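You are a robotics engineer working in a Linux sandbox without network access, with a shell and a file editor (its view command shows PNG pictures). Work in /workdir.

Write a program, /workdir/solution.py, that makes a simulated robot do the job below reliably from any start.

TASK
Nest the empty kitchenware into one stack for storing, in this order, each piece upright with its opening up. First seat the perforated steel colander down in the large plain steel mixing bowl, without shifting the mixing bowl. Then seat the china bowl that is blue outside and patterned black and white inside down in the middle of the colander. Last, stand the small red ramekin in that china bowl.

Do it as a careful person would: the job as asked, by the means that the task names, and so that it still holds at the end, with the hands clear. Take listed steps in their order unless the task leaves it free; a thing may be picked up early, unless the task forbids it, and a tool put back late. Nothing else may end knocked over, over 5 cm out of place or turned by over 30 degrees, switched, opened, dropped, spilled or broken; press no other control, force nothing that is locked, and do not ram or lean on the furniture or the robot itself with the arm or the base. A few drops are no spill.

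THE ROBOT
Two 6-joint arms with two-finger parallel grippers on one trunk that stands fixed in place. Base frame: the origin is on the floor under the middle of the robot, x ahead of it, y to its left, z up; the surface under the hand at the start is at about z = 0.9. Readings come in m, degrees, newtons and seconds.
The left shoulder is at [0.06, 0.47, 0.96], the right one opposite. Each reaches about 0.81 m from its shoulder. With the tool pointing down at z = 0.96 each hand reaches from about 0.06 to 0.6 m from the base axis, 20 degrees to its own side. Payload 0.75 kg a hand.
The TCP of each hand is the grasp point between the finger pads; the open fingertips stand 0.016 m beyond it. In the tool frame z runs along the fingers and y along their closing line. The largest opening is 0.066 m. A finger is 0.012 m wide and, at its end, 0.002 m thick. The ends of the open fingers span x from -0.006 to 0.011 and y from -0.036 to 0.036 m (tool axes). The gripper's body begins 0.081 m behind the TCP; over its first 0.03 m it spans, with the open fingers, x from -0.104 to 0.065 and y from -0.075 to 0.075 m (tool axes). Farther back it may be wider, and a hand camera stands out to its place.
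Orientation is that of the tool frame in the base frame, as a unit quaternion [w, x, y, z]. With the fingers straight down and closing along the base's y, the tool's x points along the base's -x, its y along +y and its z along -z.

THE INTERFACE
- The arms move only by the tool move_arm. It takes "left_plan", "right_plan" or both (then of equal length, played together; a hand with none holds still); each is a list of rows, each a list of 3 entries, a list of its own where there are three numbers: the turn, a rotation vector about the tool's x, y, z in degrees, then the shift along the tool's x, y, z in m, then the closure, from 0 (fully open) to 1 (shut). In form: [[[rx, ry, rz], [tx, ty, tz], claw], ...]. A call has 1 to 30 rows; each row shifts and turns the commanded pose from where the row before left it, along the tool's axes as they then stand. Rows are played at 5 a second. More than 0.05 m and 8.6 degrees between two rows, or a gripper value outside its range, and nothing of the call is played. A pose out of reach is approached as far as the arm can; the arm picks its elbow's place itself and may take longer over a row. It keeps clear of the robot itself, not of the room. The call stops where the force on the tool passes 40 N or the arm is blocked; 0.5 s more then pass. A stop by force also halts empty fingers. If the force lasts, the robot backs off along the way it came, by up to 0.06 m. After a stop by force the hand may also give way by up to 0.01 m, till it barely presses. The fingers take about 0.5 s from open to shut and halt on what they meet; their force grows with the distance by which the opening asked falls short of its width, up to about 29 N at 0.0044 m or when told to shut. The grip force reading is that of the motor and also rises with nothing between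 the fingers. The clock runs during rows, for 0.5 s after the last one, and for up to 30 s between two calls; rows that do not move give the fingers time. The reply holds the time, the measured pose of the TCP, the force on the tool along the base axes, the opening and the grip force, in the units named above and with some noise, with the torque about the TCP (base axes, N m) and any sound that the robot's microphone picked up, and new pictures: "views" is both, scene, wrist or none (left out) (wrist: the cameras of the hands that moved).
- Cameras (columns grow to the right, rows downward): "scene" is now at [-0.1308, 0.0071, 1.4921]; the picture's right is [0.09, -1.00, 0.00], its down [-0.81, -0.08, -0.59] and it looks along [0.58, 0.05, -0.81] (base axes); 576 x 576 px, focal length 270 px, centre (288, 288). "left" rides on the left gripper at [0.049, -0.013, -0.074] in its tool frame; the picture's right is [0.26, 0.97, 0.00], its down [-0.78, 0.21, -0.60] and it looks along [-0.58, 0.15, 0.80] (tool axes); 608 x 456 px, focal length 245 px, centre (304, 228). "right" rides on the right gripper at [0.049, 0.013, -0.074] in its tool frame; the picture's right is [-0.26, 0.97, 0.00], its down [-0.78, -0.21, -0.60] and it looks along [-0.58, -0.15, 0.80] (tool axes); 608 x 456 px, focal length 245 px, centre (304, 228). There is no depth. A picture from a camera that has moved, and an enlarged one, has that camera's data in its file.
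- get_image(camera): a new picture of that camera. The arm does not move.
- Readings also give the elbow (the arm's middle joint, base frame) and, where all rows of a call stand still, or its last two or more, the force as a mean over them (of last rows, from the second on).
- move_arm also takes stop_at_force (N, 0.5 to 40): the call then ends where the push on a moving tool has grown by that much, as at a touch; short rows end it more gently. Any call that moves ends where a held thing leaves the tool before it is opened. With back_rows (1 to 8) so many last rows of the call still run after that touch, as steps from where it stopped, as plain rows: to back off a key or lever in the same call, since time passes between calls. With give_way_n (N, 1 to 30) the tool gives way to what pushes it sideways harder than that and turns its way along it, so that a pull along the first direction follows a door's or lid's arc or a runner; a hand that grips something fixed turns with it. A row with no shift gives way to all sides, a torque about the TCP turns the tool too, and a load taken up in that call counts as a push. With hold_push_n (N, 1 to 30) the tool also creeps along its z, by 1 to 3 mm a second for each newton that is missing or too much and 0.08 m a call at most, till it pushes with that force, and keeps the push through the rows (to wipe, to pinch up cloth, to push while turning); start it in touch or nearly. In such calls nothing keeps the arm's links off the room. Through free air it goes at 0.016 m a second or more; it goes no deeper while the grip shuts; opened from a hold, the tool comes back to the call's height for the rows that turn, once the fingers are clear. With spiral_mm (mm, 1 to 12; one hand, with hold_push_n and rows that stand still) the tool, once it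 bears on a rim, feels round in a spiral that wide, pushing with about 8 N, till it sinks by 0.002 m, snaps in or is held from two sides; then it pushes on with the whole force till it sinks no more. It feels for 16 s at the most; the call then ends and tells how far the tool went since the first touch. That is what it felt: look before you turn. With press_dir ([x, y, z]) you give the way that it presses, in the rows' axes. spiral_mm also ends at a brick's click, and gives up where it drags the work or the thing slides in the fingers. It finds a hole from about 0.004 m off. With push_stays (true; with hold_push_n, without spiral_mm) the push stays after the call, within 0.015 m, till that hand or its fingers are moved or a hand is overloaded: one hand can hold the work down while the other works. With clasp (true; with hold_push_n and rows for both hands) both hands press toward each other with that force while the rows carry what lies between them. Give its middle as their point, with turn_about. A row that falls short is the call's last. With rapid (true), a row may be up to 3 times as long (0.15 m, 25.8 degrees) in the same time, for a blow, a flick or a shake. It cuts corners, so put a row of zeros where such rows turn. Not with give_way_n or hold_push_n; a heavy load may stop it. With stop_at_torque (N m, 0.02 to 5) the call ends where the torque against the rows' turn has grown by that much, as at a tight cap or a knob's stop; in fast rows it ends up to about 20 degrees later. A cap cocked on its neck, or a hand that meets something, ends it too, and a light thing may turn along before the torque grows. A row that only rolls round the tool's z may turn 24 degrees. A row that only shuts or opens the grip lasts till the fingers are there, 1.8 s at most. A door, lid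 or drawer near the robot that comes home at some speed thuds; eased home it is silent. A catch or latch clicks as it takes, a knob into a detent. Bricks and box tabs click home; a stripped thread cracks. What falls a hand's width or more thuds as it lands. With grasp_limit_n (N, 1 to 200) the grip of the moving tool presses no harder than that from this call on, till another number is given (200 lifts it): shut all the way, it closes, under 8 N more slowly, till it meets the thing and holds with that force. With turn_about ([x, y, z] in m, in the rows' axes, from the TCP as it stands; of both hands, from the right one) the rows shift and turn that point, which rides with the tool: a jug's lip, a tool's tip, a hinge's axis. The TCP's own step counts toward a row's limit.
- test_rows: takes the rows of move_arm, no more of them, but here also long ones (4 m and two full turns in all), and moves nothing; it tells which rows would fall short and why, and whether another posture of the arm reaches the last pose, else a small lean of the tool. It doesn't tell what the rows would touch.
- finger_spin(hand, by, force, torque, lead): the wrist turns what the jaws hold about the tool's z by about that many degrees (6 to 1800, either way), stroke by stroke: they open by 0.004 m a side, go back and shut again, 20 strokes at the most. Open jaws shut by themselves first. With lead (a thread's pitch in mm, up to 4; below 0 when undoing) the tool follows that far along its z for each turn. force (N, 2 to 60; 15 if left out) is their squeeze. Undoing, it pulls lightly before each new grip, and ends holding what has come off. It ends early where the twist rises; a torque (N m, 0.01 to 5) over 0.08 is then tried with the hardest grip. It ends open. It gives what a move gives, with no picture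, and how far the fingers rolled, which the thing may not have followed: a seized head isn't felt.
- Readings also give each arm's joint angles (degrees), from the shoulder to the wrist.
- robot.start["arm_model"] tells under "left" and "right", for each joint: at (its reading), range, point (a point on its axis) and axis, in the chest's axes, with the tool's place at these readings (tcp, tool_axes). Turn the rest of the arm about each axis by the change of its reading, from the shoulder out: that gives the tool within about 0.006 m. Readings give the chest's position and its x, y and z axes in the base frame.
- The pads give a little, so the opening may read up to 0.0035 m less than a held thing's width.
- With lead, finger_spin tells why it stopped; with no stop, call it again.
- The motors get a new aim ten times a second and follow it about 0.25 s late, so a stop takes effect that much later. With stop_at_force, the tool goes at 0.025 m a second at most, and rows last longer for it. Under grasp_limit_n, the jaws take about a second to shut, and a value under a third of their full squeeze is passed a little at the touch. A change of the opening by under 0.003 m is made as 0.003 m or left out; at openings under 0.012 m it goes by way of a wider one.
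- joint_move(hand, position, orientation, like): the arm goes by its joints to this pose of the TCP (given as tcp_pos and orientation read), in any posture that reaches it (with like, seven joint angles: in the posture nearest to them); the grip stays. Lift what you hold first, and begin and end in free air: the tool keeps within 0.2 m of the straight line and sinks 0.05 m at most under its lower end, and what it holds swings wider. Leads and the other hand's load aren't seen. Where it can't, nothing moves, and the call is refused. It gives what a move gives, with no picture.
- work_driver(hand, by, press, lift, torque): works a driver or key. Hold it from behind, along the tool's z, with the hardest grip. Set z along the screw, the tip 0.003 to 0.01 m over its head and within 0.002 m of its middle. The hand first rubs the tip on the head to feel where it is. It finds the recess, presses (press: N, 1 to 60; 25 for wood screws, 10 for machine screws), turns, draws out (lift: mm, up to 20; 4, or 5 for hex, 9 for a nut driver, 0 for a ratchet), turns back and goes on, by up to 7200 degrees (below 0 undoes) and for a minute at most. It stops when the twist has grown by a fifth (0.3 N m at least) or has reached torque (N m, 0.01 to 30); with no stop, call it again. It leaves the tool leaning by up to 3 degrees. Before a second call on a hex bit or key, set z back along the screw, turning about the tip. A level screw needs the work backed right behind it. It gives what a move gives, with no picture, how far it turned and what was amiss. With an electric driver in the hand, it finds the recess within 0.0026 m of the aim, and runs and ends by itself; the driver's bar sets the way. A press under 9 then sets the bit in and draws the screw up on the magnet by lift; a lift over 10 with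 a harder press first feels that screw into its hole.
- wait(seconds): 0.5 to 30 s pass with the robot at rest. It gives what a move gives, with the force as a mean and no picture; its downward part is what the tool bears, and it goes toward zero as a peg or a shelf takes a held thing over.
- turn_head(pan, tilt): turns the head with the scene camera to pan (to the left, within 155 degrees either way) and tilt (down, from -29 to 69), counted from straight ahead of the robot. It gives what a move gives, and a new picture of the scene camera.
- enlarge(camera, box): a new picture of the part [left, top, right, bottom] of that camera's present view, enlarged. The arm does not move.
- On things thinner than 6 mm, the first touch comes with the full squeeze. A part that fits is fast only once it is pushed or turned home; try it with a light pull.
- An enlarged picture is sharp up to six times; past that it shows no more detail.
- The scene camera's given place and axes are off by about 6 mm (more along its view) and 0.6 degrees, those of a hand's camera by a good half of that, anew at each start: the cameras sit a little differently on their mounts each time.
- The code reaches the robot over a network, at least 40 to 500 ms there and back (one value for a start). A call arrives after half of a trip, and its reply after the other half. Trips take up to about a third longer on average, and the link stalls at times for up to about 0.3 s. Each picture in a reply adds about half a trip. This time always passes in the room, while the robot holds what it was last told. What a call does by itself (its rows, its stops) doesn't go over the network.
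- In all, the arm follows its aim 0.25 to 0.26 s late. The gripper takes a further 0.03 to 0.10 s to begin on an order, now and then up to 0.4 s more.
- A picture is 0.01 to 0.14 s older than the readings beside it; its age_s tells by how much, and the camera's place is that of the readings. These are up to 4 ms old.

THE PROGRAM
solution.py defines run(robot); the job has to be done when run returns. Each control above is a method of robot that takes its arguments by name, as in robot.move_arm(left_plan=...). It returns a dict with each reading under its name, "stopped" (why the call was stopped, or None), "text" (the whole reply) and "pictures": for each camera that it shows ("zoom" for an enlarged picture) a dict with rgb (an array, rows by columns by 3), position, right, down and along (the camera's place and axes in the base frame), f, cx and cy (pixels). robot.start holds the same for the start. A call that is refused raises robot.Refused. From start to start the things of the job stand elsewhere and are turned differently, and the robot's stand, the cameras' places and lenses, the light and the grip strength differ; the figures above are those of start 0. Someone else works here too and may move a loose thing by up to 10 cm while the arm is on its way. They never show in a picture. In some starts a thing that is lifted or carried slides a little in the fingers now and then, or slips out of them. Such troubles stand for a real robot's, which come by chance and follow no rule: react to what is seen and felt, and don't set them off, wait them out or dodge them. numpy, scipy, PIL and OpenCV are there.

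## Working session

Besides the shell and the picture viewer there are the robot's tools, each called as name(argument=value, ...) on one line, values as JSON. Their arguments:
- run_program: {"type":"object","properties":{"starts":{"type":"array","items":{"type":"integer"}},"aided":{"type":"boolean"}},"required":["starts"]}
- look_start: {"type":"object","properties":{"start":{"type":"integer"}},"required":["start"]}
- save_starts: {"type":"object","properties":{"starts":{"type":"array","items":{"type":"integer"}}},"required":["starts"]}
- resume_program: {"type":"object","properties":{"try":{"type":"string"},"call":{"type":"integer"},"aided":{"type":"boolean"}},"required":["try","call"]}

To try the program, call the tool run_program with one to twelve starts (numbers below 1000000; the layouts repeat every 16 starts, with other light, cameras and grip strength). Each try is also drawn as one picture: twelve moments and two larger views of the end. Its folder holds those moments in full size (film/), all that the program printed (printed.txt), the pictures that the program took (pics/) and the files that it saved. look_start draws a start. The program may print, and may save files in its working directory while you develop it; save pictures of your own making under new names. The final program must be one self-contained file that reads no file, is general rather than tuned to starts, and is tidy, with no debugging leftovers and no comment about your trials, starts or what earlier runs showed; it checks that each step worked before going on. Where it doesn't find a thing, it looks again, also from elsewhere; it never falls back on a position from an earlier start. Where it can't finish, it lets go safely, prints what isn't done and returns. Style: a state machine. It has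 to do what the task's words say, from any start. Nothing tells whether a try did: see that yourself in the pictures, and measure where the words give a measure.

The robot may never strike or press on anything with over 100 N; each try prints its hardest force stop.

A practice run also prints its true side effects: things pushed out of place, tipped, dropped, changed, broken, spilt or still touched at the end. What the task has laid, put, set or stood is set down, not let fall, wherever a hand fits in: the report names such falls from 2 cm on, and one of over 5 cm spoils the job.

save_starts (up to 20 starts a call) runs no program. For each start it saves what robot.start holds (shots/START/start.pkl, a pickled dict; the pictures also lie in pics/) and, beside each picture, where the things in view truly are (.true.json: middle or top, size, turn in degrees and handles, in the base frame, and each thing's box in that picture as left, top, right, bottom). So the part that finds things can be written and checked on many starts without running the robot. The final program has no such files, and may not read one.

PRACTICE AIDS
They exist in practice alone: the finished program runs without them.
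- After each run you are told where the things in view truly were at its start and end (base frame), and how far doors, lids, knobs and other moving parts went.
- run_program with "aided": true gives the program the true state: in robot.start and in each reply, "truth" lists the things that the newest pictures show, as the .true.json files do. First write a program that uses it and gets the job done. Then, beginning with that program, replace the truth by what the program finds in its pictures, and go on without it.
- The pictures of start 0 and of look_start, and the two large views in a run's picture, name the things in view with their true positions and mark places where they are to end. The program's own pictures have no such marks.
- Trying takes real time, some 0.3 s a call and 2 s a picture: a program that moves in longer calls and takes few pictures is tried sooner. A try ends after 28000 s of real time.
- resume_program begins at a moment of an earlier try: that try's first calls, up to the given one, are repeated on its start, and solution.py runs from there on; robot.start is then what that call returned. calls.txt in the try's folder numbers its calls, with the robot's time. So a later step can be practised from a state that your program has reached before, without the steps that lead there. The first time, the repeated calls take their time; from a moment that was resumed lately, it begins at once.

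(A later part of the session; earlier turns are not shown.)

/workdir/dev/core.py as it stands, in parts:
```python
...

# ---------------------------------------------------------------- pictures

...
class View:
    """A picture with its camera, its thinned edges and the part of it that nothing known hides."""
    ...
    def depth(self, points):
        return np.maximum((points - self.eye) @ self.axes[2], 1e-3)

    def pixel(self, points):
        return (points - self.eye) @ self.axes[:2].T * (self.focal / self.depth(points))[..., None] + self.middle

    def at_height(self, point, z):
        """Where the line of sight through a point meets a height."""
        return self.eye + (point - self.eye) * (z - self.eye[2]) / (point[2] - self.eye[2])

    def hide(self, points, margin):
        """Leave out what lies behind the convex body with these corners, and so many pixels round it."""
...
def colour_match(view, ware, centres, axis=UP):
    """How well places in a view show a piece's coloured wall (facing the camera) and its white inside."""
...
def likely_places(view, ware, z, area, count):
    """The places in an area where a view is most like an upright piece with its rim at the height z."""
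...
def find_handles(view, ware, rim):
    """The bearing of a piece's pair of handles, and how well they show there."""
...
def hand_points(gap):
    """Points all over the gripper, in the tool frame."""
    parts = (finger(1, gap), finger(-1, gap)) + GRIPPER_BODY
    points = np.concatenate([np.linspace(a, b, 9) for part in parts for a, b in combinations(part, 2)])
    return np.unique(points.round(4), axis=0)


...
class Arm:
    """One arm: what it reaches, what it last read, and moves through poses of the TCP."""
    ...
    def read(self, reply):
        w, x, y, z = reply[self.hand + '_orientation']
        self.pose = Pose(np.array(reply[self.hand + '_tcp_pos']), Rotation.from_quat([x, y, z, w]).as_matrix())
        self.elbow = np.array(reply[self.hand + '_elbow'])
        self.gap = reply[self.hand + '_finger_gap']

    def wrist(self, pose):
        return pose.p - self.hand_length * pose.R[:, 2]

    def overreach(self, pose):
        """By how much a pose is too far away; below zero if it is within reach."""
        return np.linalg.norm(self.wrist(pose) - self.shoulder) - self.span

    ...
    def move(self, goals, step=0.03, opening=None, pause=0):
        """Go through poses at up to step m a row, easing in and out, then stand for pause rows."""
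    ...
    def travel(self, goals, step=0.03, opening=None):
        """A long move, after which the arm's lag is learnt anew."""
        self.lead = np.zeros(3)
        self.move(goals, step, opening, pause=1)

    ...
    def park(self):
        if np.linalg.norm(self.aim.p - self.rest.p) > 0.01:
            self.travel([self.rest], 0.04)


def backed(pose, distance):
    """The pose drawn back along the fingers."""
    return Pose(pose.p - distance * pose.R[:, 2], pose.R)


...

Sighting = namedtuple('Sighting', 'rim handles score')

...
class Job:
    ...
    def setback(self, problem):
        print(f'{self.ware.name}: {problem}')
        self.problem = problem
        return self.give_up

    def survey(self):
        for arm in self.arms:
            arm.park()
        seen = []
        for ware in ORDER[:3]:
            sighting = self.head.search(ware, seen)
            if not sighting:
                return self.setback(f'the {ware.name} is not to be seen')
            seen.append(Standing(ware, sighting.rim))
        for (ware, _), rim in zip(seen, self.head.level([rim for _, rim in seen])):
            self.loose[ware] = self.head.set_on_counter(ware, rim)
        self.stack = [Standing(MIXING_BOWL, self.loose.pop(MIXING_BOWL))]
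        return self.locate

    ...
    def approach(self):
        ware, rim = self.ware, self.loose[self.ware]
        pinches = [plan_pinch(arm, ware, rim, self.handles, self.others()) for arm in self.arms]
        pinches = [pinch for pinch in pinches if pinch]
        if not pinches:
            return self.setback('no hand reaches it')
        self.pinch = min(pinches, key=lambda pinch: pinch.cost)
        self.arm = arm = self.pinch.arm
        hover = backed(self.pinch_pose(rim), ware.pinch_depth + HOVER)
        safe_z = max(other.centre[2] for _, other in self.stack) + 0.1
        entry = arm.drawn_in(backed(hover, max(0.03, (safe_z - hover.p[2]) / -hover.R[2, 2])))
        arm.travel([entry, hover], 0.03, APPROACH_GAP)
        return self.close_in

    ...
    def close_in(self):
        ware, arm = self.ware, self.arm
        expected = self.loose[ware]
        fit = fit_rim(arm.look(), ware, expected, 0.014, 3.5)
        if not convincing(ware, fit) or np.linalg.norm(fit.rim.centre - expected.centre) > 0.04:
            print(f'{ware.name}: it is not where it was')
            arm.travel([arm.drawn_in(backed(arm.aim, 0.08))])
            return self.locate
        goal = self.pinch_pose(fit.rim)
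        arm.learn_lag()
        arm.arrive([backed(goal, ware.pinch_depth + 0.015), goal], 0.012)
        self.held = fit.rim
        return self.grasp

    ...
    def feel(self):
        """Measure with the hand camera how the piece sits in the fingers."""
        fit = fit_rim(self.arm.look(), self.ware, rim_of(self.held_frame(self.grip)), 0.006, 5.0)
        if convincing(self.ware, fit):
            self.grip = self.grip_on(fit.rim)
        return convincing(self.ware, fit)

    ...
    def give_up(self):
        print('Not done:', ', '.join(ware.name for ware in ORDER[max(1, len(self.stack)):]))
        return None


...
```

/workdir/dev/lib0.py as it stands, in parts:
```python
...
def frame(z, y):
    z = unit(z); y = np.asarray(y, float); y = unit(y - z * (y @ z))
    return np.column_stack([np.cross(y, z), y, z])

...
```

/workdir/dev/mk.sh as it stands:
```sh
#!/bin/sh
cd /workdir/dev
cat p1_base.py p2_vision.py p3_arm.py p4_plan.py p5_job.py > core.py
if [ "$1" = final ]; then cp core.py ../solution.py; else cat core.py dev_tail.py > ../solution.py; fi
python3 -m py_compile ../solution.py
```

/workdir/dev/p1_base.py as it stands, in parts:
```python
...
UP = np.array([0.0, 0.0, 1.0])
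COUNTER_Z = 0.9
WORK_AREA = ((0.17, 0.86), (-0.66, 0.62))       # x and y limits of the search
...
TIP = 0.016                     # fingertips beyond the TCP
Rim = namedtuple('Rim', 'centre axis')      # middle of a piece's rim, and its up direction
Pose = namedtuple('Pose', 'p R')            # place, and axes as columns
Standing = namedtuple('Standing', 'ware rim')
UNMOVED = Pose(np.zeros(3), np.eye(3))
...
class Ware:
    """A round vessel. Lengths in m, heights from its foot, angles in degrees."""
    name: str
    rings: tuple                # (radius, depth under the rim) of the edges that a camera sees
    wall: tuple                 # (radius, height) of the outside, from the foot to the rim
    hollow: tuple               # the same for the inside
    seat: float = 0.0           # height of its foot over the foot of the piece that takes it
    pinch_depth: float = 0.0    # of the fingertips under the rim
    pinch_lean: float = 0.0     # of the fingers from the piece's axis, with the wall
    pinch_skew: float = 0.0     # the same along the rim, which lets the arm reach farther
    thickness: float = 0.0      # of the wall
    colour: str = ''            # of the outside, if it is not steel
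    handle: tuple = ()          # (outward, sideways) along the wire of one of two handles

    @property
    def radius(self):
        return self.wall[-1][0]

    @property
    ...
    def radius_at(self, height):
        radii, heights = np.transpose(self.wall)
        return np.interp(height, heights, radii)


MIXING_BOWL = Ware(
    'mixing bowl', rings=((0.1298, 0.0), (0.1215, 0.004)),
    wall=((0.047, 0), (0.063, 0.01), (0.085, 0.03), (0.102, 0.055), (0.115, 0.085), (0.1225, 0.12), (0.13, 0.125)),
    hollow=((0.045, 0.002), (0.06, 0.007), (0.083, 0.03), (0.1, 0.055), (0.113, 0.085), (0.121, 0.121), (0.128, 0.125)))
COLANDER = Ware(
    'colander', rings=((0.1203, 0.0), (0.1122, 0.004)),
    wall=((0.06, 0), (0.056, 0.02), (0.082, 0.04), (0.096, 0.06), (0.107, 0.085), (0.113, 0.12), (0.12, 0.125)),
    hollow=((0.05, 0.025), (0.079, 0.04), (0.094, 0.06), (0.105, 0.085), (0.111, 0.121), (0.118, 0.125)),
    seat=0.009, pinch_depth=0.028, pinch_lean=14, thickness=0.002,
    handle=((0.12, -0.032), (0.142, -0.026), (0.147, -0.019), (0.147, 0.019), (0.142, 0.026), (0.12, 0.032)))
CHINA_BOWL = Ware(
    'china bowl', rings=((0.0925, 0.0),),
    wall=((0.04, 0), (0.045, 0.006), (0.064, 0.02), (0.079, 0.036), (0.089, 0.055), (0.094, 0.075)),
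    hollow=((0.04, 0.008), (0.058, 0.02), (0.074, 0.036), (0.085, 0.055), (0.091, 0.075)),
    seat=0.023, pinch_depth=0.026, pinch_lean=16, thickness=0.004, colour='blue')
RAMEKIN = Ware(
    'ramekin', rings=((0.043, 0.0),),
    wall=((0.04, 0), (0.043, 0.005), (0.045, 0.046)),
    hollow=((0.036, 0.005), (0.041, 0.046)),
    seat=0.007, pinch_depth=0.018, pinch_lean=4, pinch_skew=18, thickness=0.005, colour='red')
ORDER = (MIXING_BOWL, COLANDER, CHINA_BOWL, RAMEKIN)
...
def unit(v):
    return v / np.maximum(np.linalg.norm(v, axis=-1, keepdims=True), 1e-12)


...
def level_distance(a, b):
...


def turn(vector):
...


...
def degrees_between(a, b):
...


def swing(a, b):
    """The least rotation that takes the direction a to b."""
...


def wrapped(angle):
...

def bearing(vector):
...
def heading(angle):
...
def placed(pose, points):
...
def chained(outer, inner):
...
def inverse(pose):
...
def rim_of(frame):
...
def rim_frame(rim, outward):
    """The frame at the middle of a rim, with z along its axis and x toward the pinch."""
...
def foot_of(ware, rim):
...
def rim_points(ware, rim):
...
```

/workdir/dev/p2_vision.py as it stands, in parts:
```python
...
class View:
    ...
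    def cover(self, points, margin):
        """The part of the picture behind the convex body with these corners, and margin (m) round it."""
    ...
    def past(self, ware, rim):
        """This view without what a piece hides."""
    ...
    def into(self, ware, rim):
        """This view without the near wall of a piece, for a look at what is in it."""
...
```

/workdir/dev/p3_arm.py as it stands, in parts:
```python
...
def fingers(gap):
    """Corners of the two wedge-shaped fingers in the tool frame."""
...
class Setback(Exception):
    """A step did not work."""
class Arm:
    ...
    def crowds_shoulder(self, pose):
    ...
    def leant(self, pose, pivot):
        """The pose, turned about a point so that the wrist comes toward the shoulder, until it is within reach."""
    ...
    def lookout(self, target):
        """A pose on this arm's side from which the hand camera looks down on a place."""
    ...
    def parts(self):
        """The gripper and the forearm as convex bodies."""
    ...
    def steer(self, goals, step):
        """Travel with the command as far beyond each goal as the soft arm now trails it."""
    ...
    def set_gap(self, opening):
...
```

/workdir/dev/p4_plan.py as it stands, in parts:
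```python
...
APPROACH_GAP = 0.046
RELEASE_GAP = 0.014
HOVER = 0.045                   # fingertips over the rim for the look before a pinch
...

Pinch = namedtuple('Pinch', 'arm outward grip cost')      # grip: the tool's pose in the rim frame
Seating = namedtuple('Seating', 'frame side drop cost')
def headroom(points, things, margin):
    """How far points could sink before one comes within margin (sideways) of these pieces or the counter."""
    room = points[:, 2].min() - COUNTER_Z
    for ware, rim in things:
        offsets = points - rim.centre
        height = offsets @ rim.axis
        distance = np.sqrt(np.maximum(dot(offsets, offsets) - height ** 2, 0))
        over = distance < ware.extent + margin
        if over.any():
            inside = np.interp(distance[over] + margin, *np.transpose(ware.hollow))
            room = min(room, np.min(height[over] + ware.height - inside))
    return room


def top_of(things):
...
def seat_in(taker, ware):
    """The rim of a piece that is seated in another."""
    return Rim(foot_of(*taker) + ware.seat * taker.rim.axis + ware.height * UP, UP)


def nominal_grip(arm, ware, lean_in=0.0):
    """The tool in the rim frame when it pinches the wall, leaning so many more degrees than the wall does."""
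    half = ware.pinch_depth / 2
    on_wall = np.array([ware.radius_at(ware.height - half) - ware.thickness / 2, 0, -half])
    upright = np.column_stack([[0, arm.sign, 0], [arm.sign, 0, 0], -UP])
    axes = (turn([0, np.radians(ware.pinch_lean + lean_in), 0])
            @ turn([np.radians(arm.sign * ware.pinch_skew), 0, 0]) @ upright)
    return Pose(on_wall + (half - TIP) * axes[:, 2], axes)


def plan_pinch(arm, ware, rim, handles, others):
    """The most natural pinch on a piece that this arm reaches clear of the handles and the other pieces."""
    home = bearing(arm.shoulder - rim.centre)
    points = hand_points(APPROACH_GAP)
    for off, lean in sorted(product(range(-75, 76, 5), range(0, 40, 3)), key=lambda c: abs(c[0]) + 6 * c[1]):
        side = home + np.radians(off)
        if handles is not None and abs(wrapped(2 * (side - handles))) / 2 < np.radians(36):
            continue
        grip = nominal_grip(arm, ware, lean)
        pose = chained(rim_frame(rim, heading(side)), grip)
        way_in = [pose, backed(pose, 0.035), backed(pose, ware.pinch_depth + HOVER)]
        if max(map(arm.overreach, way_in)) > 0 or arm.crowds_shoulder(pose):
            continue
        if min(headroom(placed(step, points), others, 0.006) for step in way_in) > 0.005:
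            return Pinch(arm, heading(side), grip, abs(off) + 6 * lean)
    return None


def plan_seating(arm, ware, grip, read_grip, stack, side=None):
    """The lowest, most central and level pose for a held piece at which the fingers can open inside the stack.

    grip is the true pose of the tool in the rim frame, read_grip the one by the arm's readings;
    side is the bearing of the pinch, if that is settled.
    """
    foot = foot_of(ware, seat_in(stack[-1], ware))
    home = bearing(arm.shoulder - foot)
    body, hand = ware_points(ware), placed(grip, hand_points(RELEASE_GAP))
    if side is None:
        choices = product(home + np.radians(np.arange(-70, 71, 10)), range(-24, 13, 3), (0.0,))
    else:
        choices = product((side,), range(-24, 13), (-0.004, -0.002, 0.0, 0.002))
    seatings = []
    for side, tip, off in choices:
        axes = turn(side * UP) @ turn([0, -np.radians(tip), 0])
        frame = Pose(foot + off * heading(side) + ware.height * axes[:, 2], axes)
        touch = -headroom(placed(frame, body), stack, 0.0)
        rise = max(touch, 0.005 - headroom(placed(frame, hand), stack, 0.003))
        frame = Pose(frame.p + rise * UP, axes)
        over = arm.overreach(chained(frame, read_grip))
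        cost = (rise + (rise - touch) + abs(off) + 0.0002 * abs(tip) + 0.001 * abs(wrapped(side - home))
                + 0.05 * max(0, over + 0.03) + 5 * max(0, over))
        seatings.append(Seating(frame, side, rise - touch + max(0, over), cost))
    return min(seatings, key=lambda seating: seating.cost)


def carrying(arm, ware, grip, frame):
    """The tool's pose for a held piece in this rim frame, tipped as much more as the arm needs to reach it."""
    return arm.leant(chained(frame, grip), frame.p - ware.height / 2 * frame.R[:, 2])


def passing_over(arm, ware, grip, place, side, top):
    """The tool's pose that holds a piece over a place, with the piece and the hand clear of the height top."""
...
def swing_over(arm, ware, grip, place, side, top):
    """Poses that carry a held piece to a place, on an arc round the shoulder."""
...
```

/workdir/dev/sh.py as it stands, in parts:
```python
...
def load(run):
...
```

```bash
cd /workdir/dev && python3 - <<'E'
s=open('p1_base.py').read()
s=s.replace("    seat: float = 0.0           # height of its foot over the foot of the piece that takes it\n","")
s=s.replace("seat=0.007, ","").replace("seat=0.009, ","").replace("seat=0.023, ","")
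s=s.replace("hollow=((0.045, 0.002), (0.06, 0.007),","hollow=((0.045, 0.002), (0.06, 0.0095),")
s=s.replace("hollow=((0.05, 0.025),","hollow=((0.05, 0.023),")
s=s.replace("hollow=((0.04, 0.008),","hollow=((0.04, 0.0065),")
s=s.replace('''        return np.interp(height, heights, radii)
''','''        return np.interp(height, heights, radii)

    def floor_at(self, radius):
        return np.interp(radius, *np.transpose(self.hollow))
''')
open('p1_base.py','w').write(s)
s=open('p4_plan.py').read()
s=s.replace('''            inside = np.interp(distance[over] + margin, *np.transpose(ware.hollow))
            room = min(room, np.min(height[over] + ware.height - inside))''','''            room = min(room, np.min(height[over] + ware.height - ware.floor_at(distance[over] + margin)))''')
s=s.replace("foot_of(*taker) + ware.seat * taker.rim.axis + ware.height * UP","foot_of(*taker) + taker.ware.floor_at(ware.wall[0][0]) * taker.rim.axis + ware.height * UP")
open('p4_plan.py','w').write(s)
E
cat > p5_job.py <<'E'


# ---------------------------------------------------------------- the cameras

HEAD_POSES = ((0, 48), (-25, 48), (25, 48))
SCOUTED = ((0.55, 0.3), (0.62, 0.0), (0.35, 0.0))     # places that a hand camera looks at, on its own side

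Sighting = namedtuple('Sighting', 'rim handles')


class Camera:
    """A camera, with a correction of its given place and axes."""
    doubt = 1.0                 # how far off it is without that, against the scene camera

    def __init__(self, robot, name, arms):
        self.robot, self.name, self.arms = robot, name, arms
        self.correction = UNMOVED
        self.whole = None

    def view(self, picture):
        """A view in which the arms are left out."""
        view = View(picture)
        for arm in self.arms:
            if arm.hand == self.name:
                for part in arm.parts()[:2]:
                    view.hide(view.cover(part, 0.0015))
        view.move(self.correction)
        for arm in self.arms:
            if arm.hand != self.name:
                for part in arm.parts():
                    if view.depth(part).min() > 0.05:
                        view.hide(view.cover(part, 0.005))
        return view

    def zoom(self, points, margin):
        """An enlarged view of these points and margin (m) round them."""
        size = np.array(self.whole.free.shape[::-1])
        pixels = self.whole.pixel(points)
        low, high = pixels.min(0), pixels.max(0)
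        half = (high - low).max() / 2 + margin * self.whole.focal / self.whole.depth(points).mean()
        half = np.clip(half, size.max() / 12, size.min() / 2)
        middle = np.clip((low + high) / 2, half, size - half)
        corners = [int(round(value)) for value in np.r_[middle - half, middle + half]]
        return self.view(self.robot.enlarge(camera=self.name, box=corners)['pictures']['zoom'])

    def align(self, seen, true):
        """Correct the camera so that a rim that it has seen comes to lie where it truly is."""
        righting = swing(seen.axis, true.axis)
        motion = Pose(true.centre - righting @ seen.centre, righting)
        self.correction = chained(motion, self.correction)
        self.whole.move(motion)

    def levelled(self, rim, z):
        """Where a rim is that is known to be level and at the height z, whatever the camera's own tilt."""
        eye = self.whole.eye
        return Rim(self.whole.at_height(eye + swing(rim.axis, UP) @ (rim.centre - eye), z), UP)

    def examine(self, ware, place):
        """What a close look shows of this piece standing upright about a place, or None."""
        guess = Rim(place, UP)
        view = self.zoom(rim_points(ware, guess), 0.035)
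        rim = fit_rim([view], ware, guess, 0.016, 2.0 * self.doubt)
        if not rim or degrees_between(rim.axis, UP) > 7 * self.doubt:
            return None
        if abs((view.eye[2] - place[2]) / (view.eye[2] - rim.centre[2]) - 1) > 0.06 * self.doubt:
            return None
        if ware.colour:
            return Sighting(rim, None) if colour_match(view, ware, rim.centre[None], rim.axis)[0] > 0.2 else None
        handles, strength = find_handles(view, COLANDER, rim)
        if (strength > 0.2) != bool(ware.handle):
            return None
        return Sighting(rim, handles if ware.handle else None)

    def search(self, ware, z, known):
        """Search the last whole view for a piece with its rim at the height z, apart from the known ones."""
        for place in likely_places(self.whole, ware, z, WORK_AREA, 4):
            if all(level_distance(place, rim.centre) > other.radius for other, rim in known):
                sighting = self.examine(ware, place)
                if sighting:
                    return sighting
        return None


class Head(Camera):
    def face(self, pan, tilt):
        self.whole = self.view(self.robot.turn_head(pan=pan, tilt=tilt)['pictures'][self.name])


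class HandCamera(Camera):
    """Its correction holds only until its arm moves."""
    doubt = 1.8

    def look(self):
        self.correction = UNMOVED
        self.whole = self.view(self.robot.get_image(camera=self.name)['pictures'][self.name])
        return self.whole


# ---------------------------------------------------------------- the job

MAX_SETBACKS = 5                # for one piece
ON_COUNTER = (0.008, 0.008, 0.002)      # how far off the place of a standing thing may be, along x, y and z


class Job:
    """The state machine. Each state is a method that returns the next state; a Setback leads to recover."""

    def __init__(self, robot):
        self.arms = [Arm(robot, hand) for hand in ('left', 'right')]
        self.head = Head(robot, 'scene', self.arms)
        self.hand_cameras = {arm: HandCamera(robot, arm.hand, self.arms) for arm in self.arms}
        self.stack = []             # what is nested so far, from the mixing bowl up
        self.loose = {}             # rims of the other pieces
        self.witnesses = []         # the cameras that are lined up on the stack
        self.setbacks = 0
        self.arm = None             # the arm that moves the present piece
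        self.pinch = None           # its plan
        self.pickup = None          # the tool's pose when it took the piece
        self.grip = None            # the tool's true pose in the piece's rim frame
        self.read_grip = None       # the same for the tool's pose as it is read
        self.side = None            # the bearing of the pinch over the stack

    def run(self):
        state = self.survey
        while state:
            try:
                state = state()
            except Setback as problem:
                print(f'{self.ware.name}: {problem}')
                self.setbacks += 1
                state = self.recover if self.setbacks <= MAX_SETBACKS else self.give_up

    @property
    def ware(self):
        return ORDER[len(self.stack)]

    @property
    def landmark(self):
        """The piece that has the top rim of the stack."""
        return self.stack[:2][-1]

    def others(self):
        return self.stack + [Standing(*item) for item in self.loose.items() if item[0] is not self.ware]

    # ------------------------------------------------------------ looking

    def find(self, ware, z, known):
        """Find a piece with its rim at the height z: from the head, then from the free hands."""
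        for pan, tilt in HEAD_POSES:
            self.head.face(pan, tilt)
            sighting = self.head.search(ware, z, known)
            if sighting:
                return sighting._replace(rim=Rim(self.head.whole.at_height(sighting.rim.centre, z), UP))
        for arm in [arm for arm in reversed(self.arms) if not arm.holding]:
            camera = self.hand_cameras[arm]
            for x, y in SCOUTED:
                arm.travel([arm.lookout(np.array([x, arm.sign * y, z]))], 0.04)
                camera.look()
                sighting = camera.search(ware, z, known)
                if sighting:
                    break
            arm.park()
            if sighting:
                return sighting._replace(rim=camera.levelled(sighting.rim, z))
        raise Setback(f'the {ware.name} is not to be seen')

    def shift_stack(self, rim):
        """Take note of where the landmark now is."""
        shift = (rim.centre - self.landmark.rim.centre) * [1, 1, 0]
        self.stack = [Standing(ware, Rim(old.centre + shift, old.axis)) for ware, old in self.stack]

    def stack_views(self, rim):
        """Close views of the stack and of the present piece about this pose."""
        points = np.concatenate([rim_points(*self.landmark), rim_points(self.ware, rim)])
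        return [camera.zoom(points, 0.025) for camera in self.witnesses]

    def fit_in_stack(self, views, guess, shift, tilt):
        """The present piece, over or in the stack; searched for more widely if it isn't near the guess."""
        views = [view.into(*self.landmark) for view in views]
        return fit_rim(views, self.ware, guess, shift, tilt) or fit_rim(views, self.ware, guess, 0.025, 14.0)

    def grip_on(self, rim):
        pose = self.arm.pose
        return chained(inverse(rim_frame(rim, pose.p - rim.centre)), pose)

    def held_rim(self, grip):
        return rim_of(chained(self.arm.pose, inverse(grip)))

    def feel(self):
        """Measure with the hand camera how the piece sits in the fingers."""
        if not self.arm.holding:
            raise Setback('it is not in the fingers')
        view, guess = self.hand_cameras[self.arm].look(), self.held_rim(self.grip)
        rim = fit_rim([view], self.ware, guess, 0.005, 5.0, least=0.1)
        if rim:
            change = chained(inverse(self.grip), self.grip_on(rim))
            self.grip, self.read_grip = chained(self.grip, change), chained(self.read_grip, change)

    # ------------------------------------------------------------ states

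    def survey(self):
        """Find the mixing bowl, and level the scene camera on it."""
        for arm in self.arms:
            arm.park()
        z = COUNTER_Z + MIXING_BOWL.height
        guess = self.find(MIXING_BOWL, z, []).rim
        seen = fit_rim([self.head.zoom(rim_points(MIXING_BOWL, guess), 0.03)], MIXING_BOWL, guess, 0.016, 2.0)
        if not seen:
            raise Setback('it does not show from the head')
        self.stack = [Standing(MIXING_BOWL, self.head.levelled(seen, z))]
        self.head.align(seen, self.landmark.rim)
        return self.locate

    def locate(self):
        """Find the next piece, and choose the hand and the pinch for it."""
        ware = self.ware
        for arm in self.arms:
            arm.park()
        rim, handles = self.find(ware, COUNTER_Z + ware.height, self.stack)
        self.loose[ware] = rim
        pinches = [plan_pinch(arm, ware, rim, handles, self.others()) for arm in self.arms]
        if not any(pinches):
            raise Setback('no hand reaches it')
        self.pinch = min(filter(None, pinches), key=lambda pinch: pinch.cost)
        self.arm = self.pinch.arm
        return self.sight_stack

    def sight_stack(self):
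        """Line up the scene camera and the camera of the free hand on the stack."""
        ware, rim = self.landmark
        self.head.face(*HEAD_POSES[0])
        seen = fit_rim([self.head.zoom(rim_points(ware, rim), 0.03)], ware, rim, ON_COUNTER, 1.0)
        if not seen:
            print('The stack is not where it was.')
            self.shift_stack(self.find(ware, rim.centre[2], []).rim)
            raise Setback('the stack has been moved')
        self.shift_stack(seen)
        self.witnesses = [self.head]
        rim = self.landmark.rim
        free_arm, = (arm for arm in self.arms if arm is not self.arm)
        free_arm.travel([free_arm.lookout(rim.centre)], 0.04)
        camera = self.hand_cameras[free_arm]
        seen = fit_rim([camera.look()], ware, rim, 0.025, 3.0)
        seen = seen and fit_rim([camera.zoom(rim_points(ware, seen), 0.03)], ware, seen, 0.008, 2.0)
        if seen:
            camera.align(seen, rim)
            self.witnesses.append(camera)
        return self.carry if self.arm.holding else self.approach

    def approach(self):
        arm, ware = self.arm, self.ware
        hover = backed(self.pinch_pose(self.loose[ware]), ware.pinch_depth + HOVER)
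        above = hover.p + max(0.03, top_of(self.stack) + 0.1 - hover.p[2]) * UP
        arm.opening = APPROACH_GAP
        arm.travel([arm.leant(Pose(above, hover.R), above), hover])
        return self.close_in

    def pinch_pose(self, rim):
        return chained(rim_frame(rim, self.pinch.outward), self.pinch.grip)

    def close_in(self):
        """Find the rim with the hand camera and put the fingers astride it."""
        arm, ware = self.arm, self.ware
        expected = self.loose[ware]
        rim = fit_rim([self.hand_cameras[arm].look()], ware, expected, 0.014, 3.5)
        if not rim or np.linalg.norm(rim.centre - expected.centre) > 0.04:
            raise Setback('it is not where it was')
        goal = self.pinch_pose(rim)
        arm.steer([backed(goal, ware.pinch_depth + 0.015), backed(goal, 0.008)], 0.012)
        arm.steer([goal], 0.006)
        if np.linalg.norm(arm.pose.p - goal.p) > 0.012:
            raise Setback('the fingers did not get round its rim')
        self.grip = nominal_grip(arm, ware)
        self.read_grip = Pose(self.grip.p + (rim.centre - expected.centre) * UP, self.grip.R)
        return self.grasp

    def grasp(self):
        self.arm.set_gap(0.0)
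        self.pickup = self.arm.pose
        self.feel()
        return self.lift

    def lift(self):
        """Take the piece straight up until it is higher than the stack."""
        arm, ware = self.arm, self.ware
        start = chained(arm.pose, inverse(self.read_grip))
        middle, side = start.p - ware.height / 2 * start.R[:, 2], bearing(start.R[:, 0])
        bottom, top = foot_of(ware, rim_of(start))[2], top_of(self.stack)
        heights = np.linspace(min(bottom, top), top, 4)
        arm.travel([passing_over(arm, ware, self.read_grip, middle, side, z) for z in heights], 0.014)
        self.feel()
        return self.carry

    def carry(self):
        arm, ware = self.arm, self.ware
        seating = plan_seating(arm, ware, self.grip, self.read_grip, self.stack)
        self.side = seating.side
        arm.travel(swing_over(arm, ware, self.read_grip, self.stack[-1].rim.centre, self.side, top_of(self.stack)), 0.022)
        self.feel()
        return self.lower

    def lower(self):
        """Lower the piece in ever shorter steps, measuring it and the stack after each."""
        arm, ware = self.arm, self.ware
        error = None                # the tool's true pose, in the frame of the one that is read
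        landings = 0
        for _ in range(12):
            guess = self.held_rim(self.read_grip)
            views = self.stack_views(guess)
            rim = self.fit_in_stack(views, guess, 0.006 if error else 0.014, 3.0)
            if not rim:
                raise Setback('it does not show over the stack')
            self.read_grip = self.grip_on(rim)
            error = error or chained(inverse(self.read_grip), self.grip)
            self.grip = chained(self.read_grip, error)
            seen = fit_rim([view.past(ware, rim) for view in views], *self.landmark, ON_COUNTER, 0.5, least=0.15)
            if seen and level_distance(seen.centre, self.landmark.rim.centre) > 0.003:
                self.shift_stack(seen)
            if not seen and foot_of(ware, rim)[2] > top_of(self.stack):
                return self.stand_off
            seating = plan_seating(arm, ware, self.grip, self.read_grip, self.stack, self.side)
            height = foot_of(ware, rim)[2] - foot_of(ware, rim_of(seating.frame))[2]
            if height < 0.003 or landings == 2:
                break
            if height < 0.011:
                landings += 1
            aim = Pose(seating.frame.p + (0.43 * height if height >= 0.011 else 0) * UP, seating.frame.R)
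            arm.steer([carrying(arm, ware, self.read_grip, aim)], np.clip(height / 8, 0.004, 0.014))
        if height + seating.drop > 0.018:
            raise Setback('it does not go down into the stack')
        return self.release

    def stand_off(self):
        """Take the piece back to over its old place, so that the stack can be seen."""
        arm, ware = self.arm, self.ware
        home = chained(self.pickup, inverse(self.read_grip))
        arm.travel(swing_over(arm, ware, self.read_grip, home.p, bearing(home.R[:, 0]), top_of(self.stack)), 0.022)
        return self.sight_stack

    def release(self):
        self.let_go()
        return self.inspect

    def let_go(self):
        """Open the fingers a little and draw them off the rim."""
        arm = self.arm
        if arm.opening < RELEASE_GAP:
            arm.set_gap(RELEASE_GAP)
        start = arm.pose
        way = unit(UP - start.R[:, 2])
        length = max(0.06, top_of(self.stack) + 0.1 - start.p[2])
        poses = [Pose(start.p + distance * way, start.R) for distance in (0.02, 0.04, length)]
        poses = [arm.leant(pose, pose.p + TIP * pose.R[:, 2]) for pose in poses]
        arm.steer(poses[:2], 0.008)
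        arm.travel(poses[2:], 0.02)
        arm.park()

    def inspect(self):
        ware = self.ware
        seat = seat_in(self.stack[-1], ware)
        rim = self.fit_in_stack(self.stack_views(seat), seat, 0.008, 4.0)
        if not rim:
            raise Setback('it does not show in the stack')
        self.loose.pop(ware)
        self.stack.append(Standing(ware, rim))
        self.setbacks = 0
        return self.locate if len(self.stack) < len(ORDER) else None

    def recover(self):
        if not self.stack:
            return self.survey
        if self.arm and self.arm.holding:
            return self.lift
        if self.arm:
            self.let_go()
        return self.locate

    def give_up(self):
        print('Not done:', ', '.join(ware.name for ware in ORDER[max(1, len(self.stack)):]))
        return None


def run(robot):
    Job(robot).run()
E
cat > dev_tail.py <<'E'


# ======== development wrapper (not part of the final program) ========
import pickle as _pk, time as _time, traceback as _tb, sys as _sys
np.set_printoptions(precision=1, suppress=True, linewidth=200)
_NAMES = {'mixing bowl': 'steel mixing bowl', 'colander': 'colander', 'china bowl': 'serving bowl', 'ramekin': 'ramekin'}
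_S = dict(truth={}, log=[], fits=[], clock=0, n=0, job=None, pic=None, score=0, mix=None)

class _Spy:
    def __init__(s, robot):
        s._r = robot; s.start = robot.start; s.Refused = robot.Refused
        s._note('start', {}, robot.start)
    def _note(s, name, kw, r):
        if r.get('pictures'):
            _S['pic'] = _S['n']
            _S['truth'].update({t['name']: dict(t, n=_S['n']) for t in r.get('truth') or []})
        _S['clock'] = r.get('clock', _S['clock'])
        d = {k: v for k, v in r.items() if k != 'pictures'}
        d.update(call=name, kw=kw, n=_S['n'], cams={c: {k: v for k, v in p.items() if k != 'rgb'} for c, p in (r.get('pictures') or {}).items()})
        _S['log'].append(d)
    def __getattr__(s, name):
        def f(**kw):
            r = getattr(s._r, name)(**kw)
            _S['n'] += 1
            s._note(name, kw, r)
            if name == 'move_arm':
                h = 'left' if 'left_plan' in kw else 'right'
                arm = [a for a in _S['job'].arms if a.hand == h][0]
                snd = [l for l in r['text'].split('\n') if 'sound' in l.lower() or 'thud' in l.lower()]
                print(f"   #{_S['n']} {h[0]} t={r['clock']} p={np.array(r[h+'_tcp_pos'])*1000} lag={(np.array(r[h+'_tcp_pos'])-arm.aim.p)*1000} F={np.linalg.norm(r[h+'_force']):.0f} gap={r[h+'_finger_gap']*1000:.1f} over={arm.overreach(arm.aim)*1000:.0f}", r['stopped'] or '', *snd)
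            return r
        return f

def _true(ware):
    return _S['truth'].get(_NAMES[ware.name])

_view = Camera.view
def _v(self, picture):
    v = _view(self, picture); v.n = _S['pic']; v.cam = self.name
    return v
Camera.view = _v
_judged = judged
def judged(ware, rim, score):
    _S['score'] = score; _S['rim'] = rim
    return _judged(ware, rim, score)
_fit_rim = fit_rim
def fit_rim(views, ware, guess, shift, tilt, **kw):
    f = _fit_rim(views, ware, guess, shift, tilt, **kw)
    t = _true(ware); rim = _S['rim']
    mid = rim.centre - ware.height / 2 * rim.axis
    err = f"err={(mid - t['centre']) * 1000} true={np.array(t['centre'])*1000} tilt {t['tilt']}{'' if t['n'] >= views[0].n else ' OLD'}" if t else f'at {mid*1000}'
    print(f"   #{views[0].n} fit {ware.name[:3]} {''.join(v.cam[0] for v in views)} s={_S['score']:.2f}{'' if f else ' FAIL'} move={(rim.centre - guess.centre) * 1000} axis={np.degrees(rim.axis[:2])} {err}")
    _S['fits'].append(dict(n=views[0].n, ware=ware.name, guess=tuple(guess), shift=shift, tilt=tilt, kw=kw, rim=tuple(rim), ok=bool(f), support=_S['score'], truth=t, state=_S.get('state'),
        views=[dict(n=v.n, cam=v.cam, eye=v.eye, axes=v.axes, free=np.packbits(v.free > .5)) for v in views]))
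    return f

def _wrap(name, fmt):
    g = globals()[name]
    def w(*a, **k):
        r = g(*a, **k)
        s = fmt(r, *a)
        if s: print('     ', name, s)
        return r
    globals()[name] = w
def _g(g): return f"[r {g.p[0]*1000:.0f} d {-(g.p+TIP*g.R[:,2])[2]*1000:.0f} {np.degrees(np.arcsin(-g.R[:2,2])).round()}]"
_wrap('find_handles', lambda r, *a: f'{np.degrees(r[0]):.0f} {r[1]:.2f}')
_wrap('colour_match', lambda r, *a: f'{r[0]:.2f}' if len(r) == 1 else '')
_wrap('plan_pinch', lambda r, *a: f'{r.arm.hand} {np.degrees(bearing(r.outward)):.0f} {_g(r.grip)} cost {r.cost}' if r else '')
def _seat(r, arm, ware, grip, rg, stack, side=None):
    seat = foot_of(ware, seat_in(stack[-1], ware)); goal = foot_of(ware, rim_of(r.frame))
    now = foot_of(ware, rim_of(chained(arm.pose, inverse(rg))))
    return f'side {np.degrees(wrapped(r.side - bearing(arm.shoulder - seat))):.0f} tip {np.degrees(np.arcsin(r.frame.R[2,0])):.0f} drop {r.drop*1000:.1f} foot {(goal - seat)*1000} now {(now - goal)*1000} grip {_g(grip)} read {_g(rg)}'
_wrap('plan_seating', _seat)

def _state(name):
    g = getattr(Job, name)
    def w(self, *a, **k):
        print(f'== {name} {ORDER[min(3, len(self.stack))].name} t={_S["clock"]}'); _S['state'] = name
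        return g(self, *a, **k)
    setattr(Job, name, w)
for _n in 'survey locate sight_stack approach close_in grasp lift carry lower stand_off release inspect give_up recover put_back finish'.split():
    if hasattr(Job, _n): _state(_n)

def run(robot):
    spy = _Spy(robot)
    out = _sys.stdout
    with open('dev.txt', 'w') as fh:
        _sys.stdout = fh
        try:
            _S['job'] = Job(spy)
            _S['job'].run()
            for w in ORDER:
                t = _true(w)
                if t: print(' END', w.name, t['centre'], 'tilt', t['tilt'], t['foot_top_z'])
        except Exception:
            print(_tb.format_exc()); print(_tb.format_exc()[-600:], file=out)
        finally:
            _sys.stdout = out
            _pk.dump(dict(log=_S['log'], fits=_S['fits']), open('log.pkl', 'wb'))
    print(''.join(l for l in open('dev.txt') if l[0] not in ' =')[-900:])
E
./mk.sh && cat > t8.py <<'E'
from tools import *
import time, types
from core import *
W={'colander':COLANDER,'steel mixing bowl':MIXING_BOWL,'serving bowl':CHINA_BOWL,'ramekin':RAMEKIN}
np.set_printoptions(precision=1)
print(len(hand_points(.014)))
for i in range(16):
    s=pickle.load(open(f'/workdir/shots/{i}/start.pkl','rb'))
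    T={W[t['name']]:t for t in json.load(open(f'/workdir/shots/{i}/pics/000_scene.true.json'))['things'] if t['name'] in W}
    rob=types.SimpleNamespace(start=s); arms=[Arm(rob,h) for h in('left','right')]
    rim={w:Rim(np.array(T[w]['centre'])+[0,0,w.height/2],UP) for w in ORDER}
    stack=[Standing(MIXING_BOWL,rim[MIXING_BOWL])]; out=[]; t0=time.time()
    for k in (1,2,3):
        w=ORDER[k]; others=stack+[Standing(o,rim[o]) for o in ORDER[k+1:]]
        ps=[p for p in (plan_pinch(a,w,rim[w],np.radians(T[w]['yaw']) if k==1 else None,others) for a in arms) if p]
        p=min(ps,key=lambda p:p.cost); g=nominal_grip(p.arm,w); arm=p.arm
        st=plan_seating(arm,w,g,g,stack); st=plan_seating(arm,w,g,g,stack,st.side)
        seat=seat_in(stack[-1],w); d=foot_of(w,rim_of(st.frame))-foot_of(w,seat)
        fr=chained(passing_over(arm,w,g,seat.centre,st.side,top_of(stack)),inverse(g))
        f0=chained(passing_over(arm,w,g,rim[w].centre,bearing(p.outward),top_of(stack)),inverse(g))
        out.append(f"{arm.hand[0]} off {np.degrees(wrapped(bearing(p.outward)-bearing(arm.shoulder-rim[w].centre))):3.0f} lean {np.degrees(np.arcsin(-p.grip.R[0,2])):2.0f} side {np.degrees(wrapped(st.side-bearing(arm.shoulder-seat.centre))):3.0f} tip {np.degrees(np.arcsin(st.frame.R[2,0])):2.0f} dr {d@heading(st.side)*1000:2.0f} dz {d[2]*1000:2.0f} drop {st.drop*1000:1.0f} top {degrees_between(f0.R[:,2],UP):2.0f}/{degrees_between(fr.R[:,2],UP):2.0f}")
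        stack.append(Standing(w,seat))
    print(f'{i:2d}',' | '.join(out),round(time.time()-t0,1))
    if i in(1,2,7):
        for a in arms: l=a.lookout(stack[1].rim.centre); print('    ',a.hand,l.p*1000,a.wrist(l)*1000,round(a.overreach(l),3),l.R[:,2],l.R[:,0])
E
python3 t8.py
```

```text
1629
 0 l off   0 lean 14 side   0 tip  3 dr  0 dz  3 drop 0 top  0/ 0 | r off   0 lean 16 side   0 tip  8 dr  0 dz  6 drop 0 top  0/ 5 | r off  -5 lean  4 side -40 tip -2 dr  0 dz  1 drop 0 top 16/16 0.7
 1 l off   0 lean 14 side   0 tip  3 dr  0 dz  3 drop 0 top  0/ 8 | r off -25 lean 16 side   0 tip  8 dr  0 dz  6 drop 0 top  0/ 0 | r off   0 lean  4 side   0 tip  0 dr  0 dz  1 drop 1 top  1/ 0 0.5
     left [ 208.5  160.3 1296.7] [ 168.4  243.8 1473.7] -0.014 [ 0.2 -0.4 -0.9] [-0.4  0.8 -0.5]
     right [ 216.9 -250.8 1302.9] [ 182.9 -298.2 1493.9] -0.012 [ 0.2  0.2 -1. ] [-0.6 -0.8 -0.3]
 2 l off   0 lean 14 side   0 tip  3 dr  0 dz  3 drop 0 top  0/ 0 | r off   0 lean 16 side   0 tip  4 dr -4 dz 16 drop 14 top  0/10 | r off -20 lean 27 side -40 tip -7 dr  0 dz 12 drop 8 top 41/22 0.5
     left [ 257.9  256.9 1314.3] [ 198.7  320.7 1494.1] -0.014 [ 0.3 -0.3 -0.9] [-0.6  0.7 -0.4]
     right [ 281.9 -174.2 1288. ] [ 224.6 -250.7 1463.5] -0.012 [ 0.3  0.4 -0.9] [-0.5 -0.7 -0.5]
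 3 l off   0 lean 14 side   0 tip  3 dr  0 dz  3 drop 0 top  0/13 | r off -15 lean 16 side   0 tip  8 dr  0 dz  6 drop 0 top  0/ 0 | r off   0 lean  4 side   0 tip  0 dr  0 dz  1 drop 1 top 10/ 0 0.5
 4 l off -15 lean 14 side   0 tip  3 dr  0 dz  3 drop 0 top  0/ 0 | r off   0 lean 16 side   0 tip  8 dr  0 dz  6 drop 0 top  0/ 4 | r off -25 lean  4 side -40 tip -2 dr  0 dz  1 drop 0 top 18/14 0.6
 5 l off   0 lean 14 side   0 tip  3 dr  0 dz  3 drop 0 top  0/ 1 | r off   0 lean 16 side   0 tip  8 dr  0 dz  6 drop 0 top  0/ 0 | r off   0 lean  4 side -10 tip -2 dr  0 dz  1 drop 0 top 12/11 0.5
 6 l off   0 lean 14 side   0 tip  3 dr  0 dz  3 drop 0 top  0/15 | r off   0 lean 16 side   0 tip  8 dr  0 dz  6 drop 0 top  0/ 0 | r off -30 lean  4 side   0 tip  0 dr  0 dz  1 drop 1 top 19/ 0 0.5
 7 l off   0 lean 14 side   0 tip -1 dr  2 dz 22 drop 19 top  0/18 | r off   0 lean 16 side   0 tip  8 dr  0 dz  6 drop 0 top  0/ 0 | r off -15 lean  4 side   0 tip  0 dr  0 dz  1 drop 1 top 17/ 0 0.5
     left [ 260.3  117.4 1270.8] [ 210.1  205.6 1442.8] -0.015 [ 0.3 -0.4 -0.9] [-0.4  0.7 -0.5]
     right [ 250.1 -276.  1305.3] [ 204.7 -322.4 1494.2] -0.013 [ 0.2  0.2 -0.9] [-0.7 -0.7 -0.3]
 8 l off   0 lean 14 side   0 tip  3 dr  0 dz  3 drop 0 top  0/ 8 | r off   0 lean 16 side   0 tip  8 dr  0 dz  6 drop 0 top  0/ 0 | r off -20 lean  4 side   0 tip  0 dr  0 dz  1 drop 1 top 18/ 5 0.5
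 9 l off   0 lean 14 side   0 tip  3 dr  0 dz  3 drop 0 top  0/ 1 | r off -20 lean 16 side   0 tip  8 dr  0 dz  6 drop 0 top  0/ 0 | r off -25 lean 10 side -10 tip -2 dr  0 dz  1 drop 0 top 24/11 0.5
10 l off   0 lean 14 side   0 tip  3 dr  0 dz  3 drop 0 top  0/10 | r off -25 lean 16 side   0 tip  8 dr  0 dz  6 drop 0 top  0/ 0 | r off -35 lean  4 side   0 tip  0 dr  0 dz  1 drop 1 top 18/ 0 0.5
11 l off   0 lean 14 side   0 tip  3 dr  0 dz  3 drop 0 top  0/ 1 | r off   0 lean 16 side   0 tip  8 dr  0 dz  6 drop 0 top  0/ 0 | r off   0 lean  4 side -10 tip -2 dr  0 dz  1 drop 0 top 16/11 0.5
12 l off   0 lean 14 side   0 tip  3 dr  0 dz  3 drop 0 top  0/ 6 | r off   0 lean 16 side   0 tip  8 dr  0 dz  6 drop 0 top  0/ 3 | r off -25 lean 12 side -40 tip -2 dr  0 dz  1 drop 0 top 27/13 0.5
13 l off   0 lean 14 side   0 tip  3 dr  0 dz  3 drop 0 top  0/ 1 | r off   0 lean 16 side   0 tip  8 dr  0 dz  6 drop 0 top  0/ 0 | r off   0 lean  4 side -10 tip -2 dr  0 dz  1 drop 0 top  7/11 0.5
14 l off   0 lean 14 side   0 tip  3 dr  0 dz  3 drop 0 top  0/12 | r off   0 lean 16 side   0 tip  6 dr -4 dz  7 drop 4 top  0/ 9 | r off -40 lean  4 side -30 tip -6 dr -2 dz  7 drop 3 top 18/22 0.5
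15 l off   0 lean 14 side   0 tip  3 dr  0 dz  3 drop 0 top  0/ 8 | r off -30 lean 16 side   0 tip  8 dr  0 dz  6 drop 0 top  0/ 0 | r off   0 lean  4 side   0 tip  0 dr  0 dz  1 drop 1 top  0/ 5 0.5
```

```bash
cd /workdir/dev && python3 - <<'E'
s=open('p1_base.py').read()
s=s.replace("    pinch_skew: float = 0.0     # the same along the rim, which lets the arm reach farther\n","").replace(" pinch_skew=18,","")
open('p1_base.py','w').write(s)
s=open('p4_plan.py').read()
s=s.replace('''def nominal_grip(arm, ware, lean_in=0.0):
    """The tool in the rim frame when it pinches the wall, leaning so many more degrees than the wall does."""''','''def nominal_grip(arm, ware, skew, lean=0.0):
    """The tool in the rim frame when it pinches the wall, leaning by skew along it and by lean more than it does."""''')
s=s.replace('''    axes = (turn([0, np.radians(ware.pinch_lean + lean_in), 0])
            @ turn([np.radians(arm.sign * ware.pinch_skew), 0, 0]) @ upright)''','''    axes = turn([0, np.radians(ware.pinch_lean + lean), 0]) @ turn([np.radians(arm.sign * skew), 0, 0]) @ upright''')
a=s.index('def plan_pinch'); b=s.index('def plan_seating'); c=s.index('def carrying')
pinch='''def plan_pinch(arm, ware, rim, handles, stack, others):
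    """The most natural pinch on a piece that this arm reaches, clear of its handles and of the other pieces.

    The fingers lean along the rim as much as the arm needs to reach into the stack afterwards.
    """
    grips = {skew: nominal_grip(arm, ware, skew) for skew in (0, 9, 18, 27)}
    costs = {skew: 0.00005 * skew + plan_seating(arm, ware, grip, grip, stack).cost for skew, grip in grips.items()}
    home = bearing(arm.shoulder - rim.centre)
    points = hand_points(APPROACH_GAP)

    def cost(skew, off, lean):
        return costs[skew] + 0.00002 * abs(off) + 0.0002 * lean

    for skew, off, lean in sorted(product(grips, range(-75, 76, 5), range(0, 40, 3)), key=lambda c: cost(*c)):
        side = home + np.radians(off)
        if handles is not None and abs(wrapped(2 * (side - handles))) / 2 < np.radians(36):
            continue
        pose = chained(rim_frame(rim, heading(side)), nominal_grip(arm, ware, skew, lean))
        way_in = [pose, backed(pose, 0.035), backed(pose, ware.pinch_depth + HOVER)]
        if max(map(arm.overreach, way_in)) > 0 or arm.crowds_shoulder(pose):
            continue
        if min(headroom(placed(step, points), stack + others, 0.006) for step in way_in) > 0.005:
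            return Pinch(arm, heading(side), nominal_grip(arm, ware, skew, lean), grips[skew], cost(skew, off, lean))
    return None


'''
s=s[:a]+s[b:c]+pinch+s[c:]
s=s.replace("Pinch = namedtuple('Pinch', 'arm outward grip cost')      # grip: the tool's pose in the rim frame","Pinch = namedtuple('Pinch', 'arm outward astride grip cost')      # tool poses in the rim frame: open, and shut")
open('p4_plan.py','w').write(s)
s=open('p5_job.py').read()
s=s.replace('''    def others(self):
        return self.stack + [Standing(*item) for item in self.loose.items() if item[0] is not self.ware]

''','')
s=s.replace('''        pinches = [plan_pinch(arm, ware, rim, handles, self.others()) for arm in self.arms]''','''        others = [Standing(*item) for item in self.loose.items() if item[0] is not ware]
        pinches = [plan_pinch(arm, ware, rim, handles, self.stack, others) for arm in self.arms]''')
s=s.replace("self.pinch.outward), self.pinch.grip)","self.pinch.outward), self.pinch.astride)")
s=s.replace("self.grip = nominal_grip(arm, ware)","self.grip = self.pinch.grip")
open('p5_job.py','w').write(s)
s=open('t8.py').read()
s=s.replace("others=stack+[","others=[").replace("else None,others)","else None,stack,others)").replace("g=nominal_grip(p.arm,w)","g=p.grip").replace("lean {np.degrees(np.arcsin(-p.grip.R[0,2])):2.0f}","lean {np.degrees(np.arcsin(-p.astride.R[0,2])):2.0f} skew {np.degrees(np.arcsin(-p.grip.R[1,2])):3.0f}").replace("if i in(1,2,7)","if 0")
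open('t8.py','w').write(s)
s=open('dev_tail.py').read()
s=s.replace("{_g(r.grip)} cost {r.cost}","{_g(r.astride)} cost {r.cost*1000:.1f}").replace("    seat = foot_of(ware, seat_in","    if grip is rg: return\n    seat = foot_of(ware, seat_in")
open('dev_tail.py','w').write(s)
E
./mk.sh; python3 t8.py
```

```text
1629
 0 l off   0 lean 14 skew  -0 side   0 tip  3 dr  0 dz  3 drop 0 top  0/ 0 | r off   0 lean 16 skew  -0 side   0 tip  8 dr  0 dz  6 drop 0 top  0/ 5 | r off  -5 lean  4 skew  18 side -40 tip -2 dr  0 dz  1 drop 0 top 16/16 2.4
 1 l off   0 lean 14 skew  -0 side   0 tip  3 dr  0 dz  3 drop 0 top  0/ 8 | r off -25 lean 16 skew  -0 side   0 tip  8 dr  0 dz  6 drop 0 top  0/ 0 | r off   0 lean  4 skew  -0 side   0 tip  0 dr  0 dz  0 drop 0 top  1/ 0 2.3
 2 l off   0 lean 14 skew  -0 side   0 tip  3 dr  0 dz  3 drop 0 top  0/ 0 | r off   0 lean 15 skew  18 side -30 tip  9 dr  0 dz  9 drop 2 top  0/ 7 | r off   0 lean 31 skew  -0 side   0 tip -13 dr -2 dz 15 drop 6 top 45/30 2.3
 3 l off   0 lean 14 skew  -0 side   0 tip  3 dr  0 dz  3 drop 0 top  0/13 | r off -15 lean 16 skew  -0 side   0 tip  8 dr  0 dz  6 drop 0 top  0/ 0 | r off   0 lean  4 skew  -0 side   0 tip  0 dr  0 dz  0 drop 0 top 10/ 0 2.3
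 4 l off -15 lean 14 skew  -0 side   0 tip  3 dr  0 dz  3 drop 0 top  0/ 0 | r off   0 lean 16 skew  -0 side   0 tip  8 dr  0 dz  6 drop 0 top  0/ 4 | r off -25 lean  4 skew  18 side -40 tip -2 dr  0 dz  1 drop 0 top 18/14 2.6
 5 l off   0 lean 14 skew  -0 side   0 tip  3 dr  0 dz  3 drop 0 top  0/ 1 | r off   0 lean 16 skew  -0 side   0 tip  8 dr  0 dz  6 drop 0 top  0/ 0 | r off   0 lean  4 skew  -0 side   0 tip  0 dr  0 dz  0 drop 0 top 12/14 2.4
 6 l off   0 lean 14 skew  -0 side   0 tip  3 dr  0 dz  3 drop 0 top  0/15 | r off   0 lean 16 skew  -0 side   0 tip  8 dr  0 dz  6 drop 0 top  0/ 0 | r off   0 lean 13 skew  -0 side   0 tip  0 dr  0 dz  0 drop 0 top 25/ 0 2.2
 7 r off -10 lean 47 skew  -0 side   0 tip  3 dr  0 dz  3 drop 0 top 44/ 0 | r off   0 lean 16 skew  -0 side   0 tip  8 dr  0 dz  6 drop 0 top  0/ 0 | r off  -5 lean  7 skew   9 side   0 tip  0 dr  0 dz  0 drop 0 top 20/ 0 2.0
 8 l off   0 lean 14 skew  -0 side   0 tip  3 dr  0 dz  3 drop 0 top  0/ 8 | r off   0 lean 16 skew  -0 side   0 tip  8 dr  0 dz  6 drop 0 top  0/ 0 | r off   0 lean 10 skew  -0 side   0 tip  0 dr  0 dz  0 drop 0 top 23/ 5 2.2
 9 l off   0 lean 14 skew  -0 side   0 tip  3 dr  0 dz  3 drop 0 top  0/ 1 | r off -20 lean 16 skew  -0 side   0 tip  8 dr  0 dz  6 drop 0 top  0/ 0 | r off   0 lean 16 skew  -0 side   0 tip  0 dr  0 dz  0 drop 0 top 30/14 2.2
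10 l off   0 lean 14 skew  -0 side   0 tip  3 dr  0 dz  3 drop 0 top  0/10 | r off -25 lean 16 skew  -0 side   0 tip  8 dr  0 dz  6 drop 0 top  0/ 0 | r off   0 lean 13 skew  -0 side   0 tip  0 dr  0 dz  0 drop 0 top 26/ 0 2.2
11 l off   0 lean 14 skew  -0 side   0 tip  3 dr  0 dz  3 drop 0 top  0/ 1 | r off   0 lean 16 skew  -0 side   0 tip  8 dr  0 dz  6 drop 0 top  0/ 0 | r off   0 lean  4 skew  -0 side   0 tip  0 dr  0 dz  0 drop 0 top 16/14 2.2
12 l off   0 lean 14 skew  -0 side   0 tip  3 dr  0 dz  3 drop 0 top  0/ 6 | r off   0 lean 16 skew  -0 side   0 tip  8 dr  0 dz  6 drop 0 top  0/ 3 | r off -25 lean 12 skew  18 side -40 tip -2 dr  0 dz  1 drop 0 top 27/13 2.2
13 l off   0 lean 14 skew  -0 side   0 tip  3 dr  0 dz  3 drop 0 top  0/ 1 | r off   0 lean 16 skew  -0 side   0 tip  8 dr  0 dz  6 drop 0 top  0/ 0 | r off   0 lean  4 skew  -0 side   0 tip  0 dr  0 dz  0 drop 0 top  8/14 2.2
14 l off   0 lean 14 skew  -0 side   0 tip  3 dr  0 dz  3 drop 0 top  0/12 | r off   0 lean 15 skew  18 side -20 tip 10 dr  2 dz  7 drop 0 top  0/ 6 | r off -40 lean  4 skew  18 side -30 tip -6 dr -2 dz  7 drop 3 top 18/22 2.3
15 l off   0 lean 14 skew  -0 side   0 tip  3 dr  0 dz  3 drop 0 top  0/ 8 | r off -30 lean 16 skew  -0 side   0 tip  8 dr  0 dz  6 drop 0 top  0/ 0 | r off   0 lean  4 skew  -0 side   0 tip  0 dr  0 dz  0 drop 0 top  0/ 5 2.2
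```

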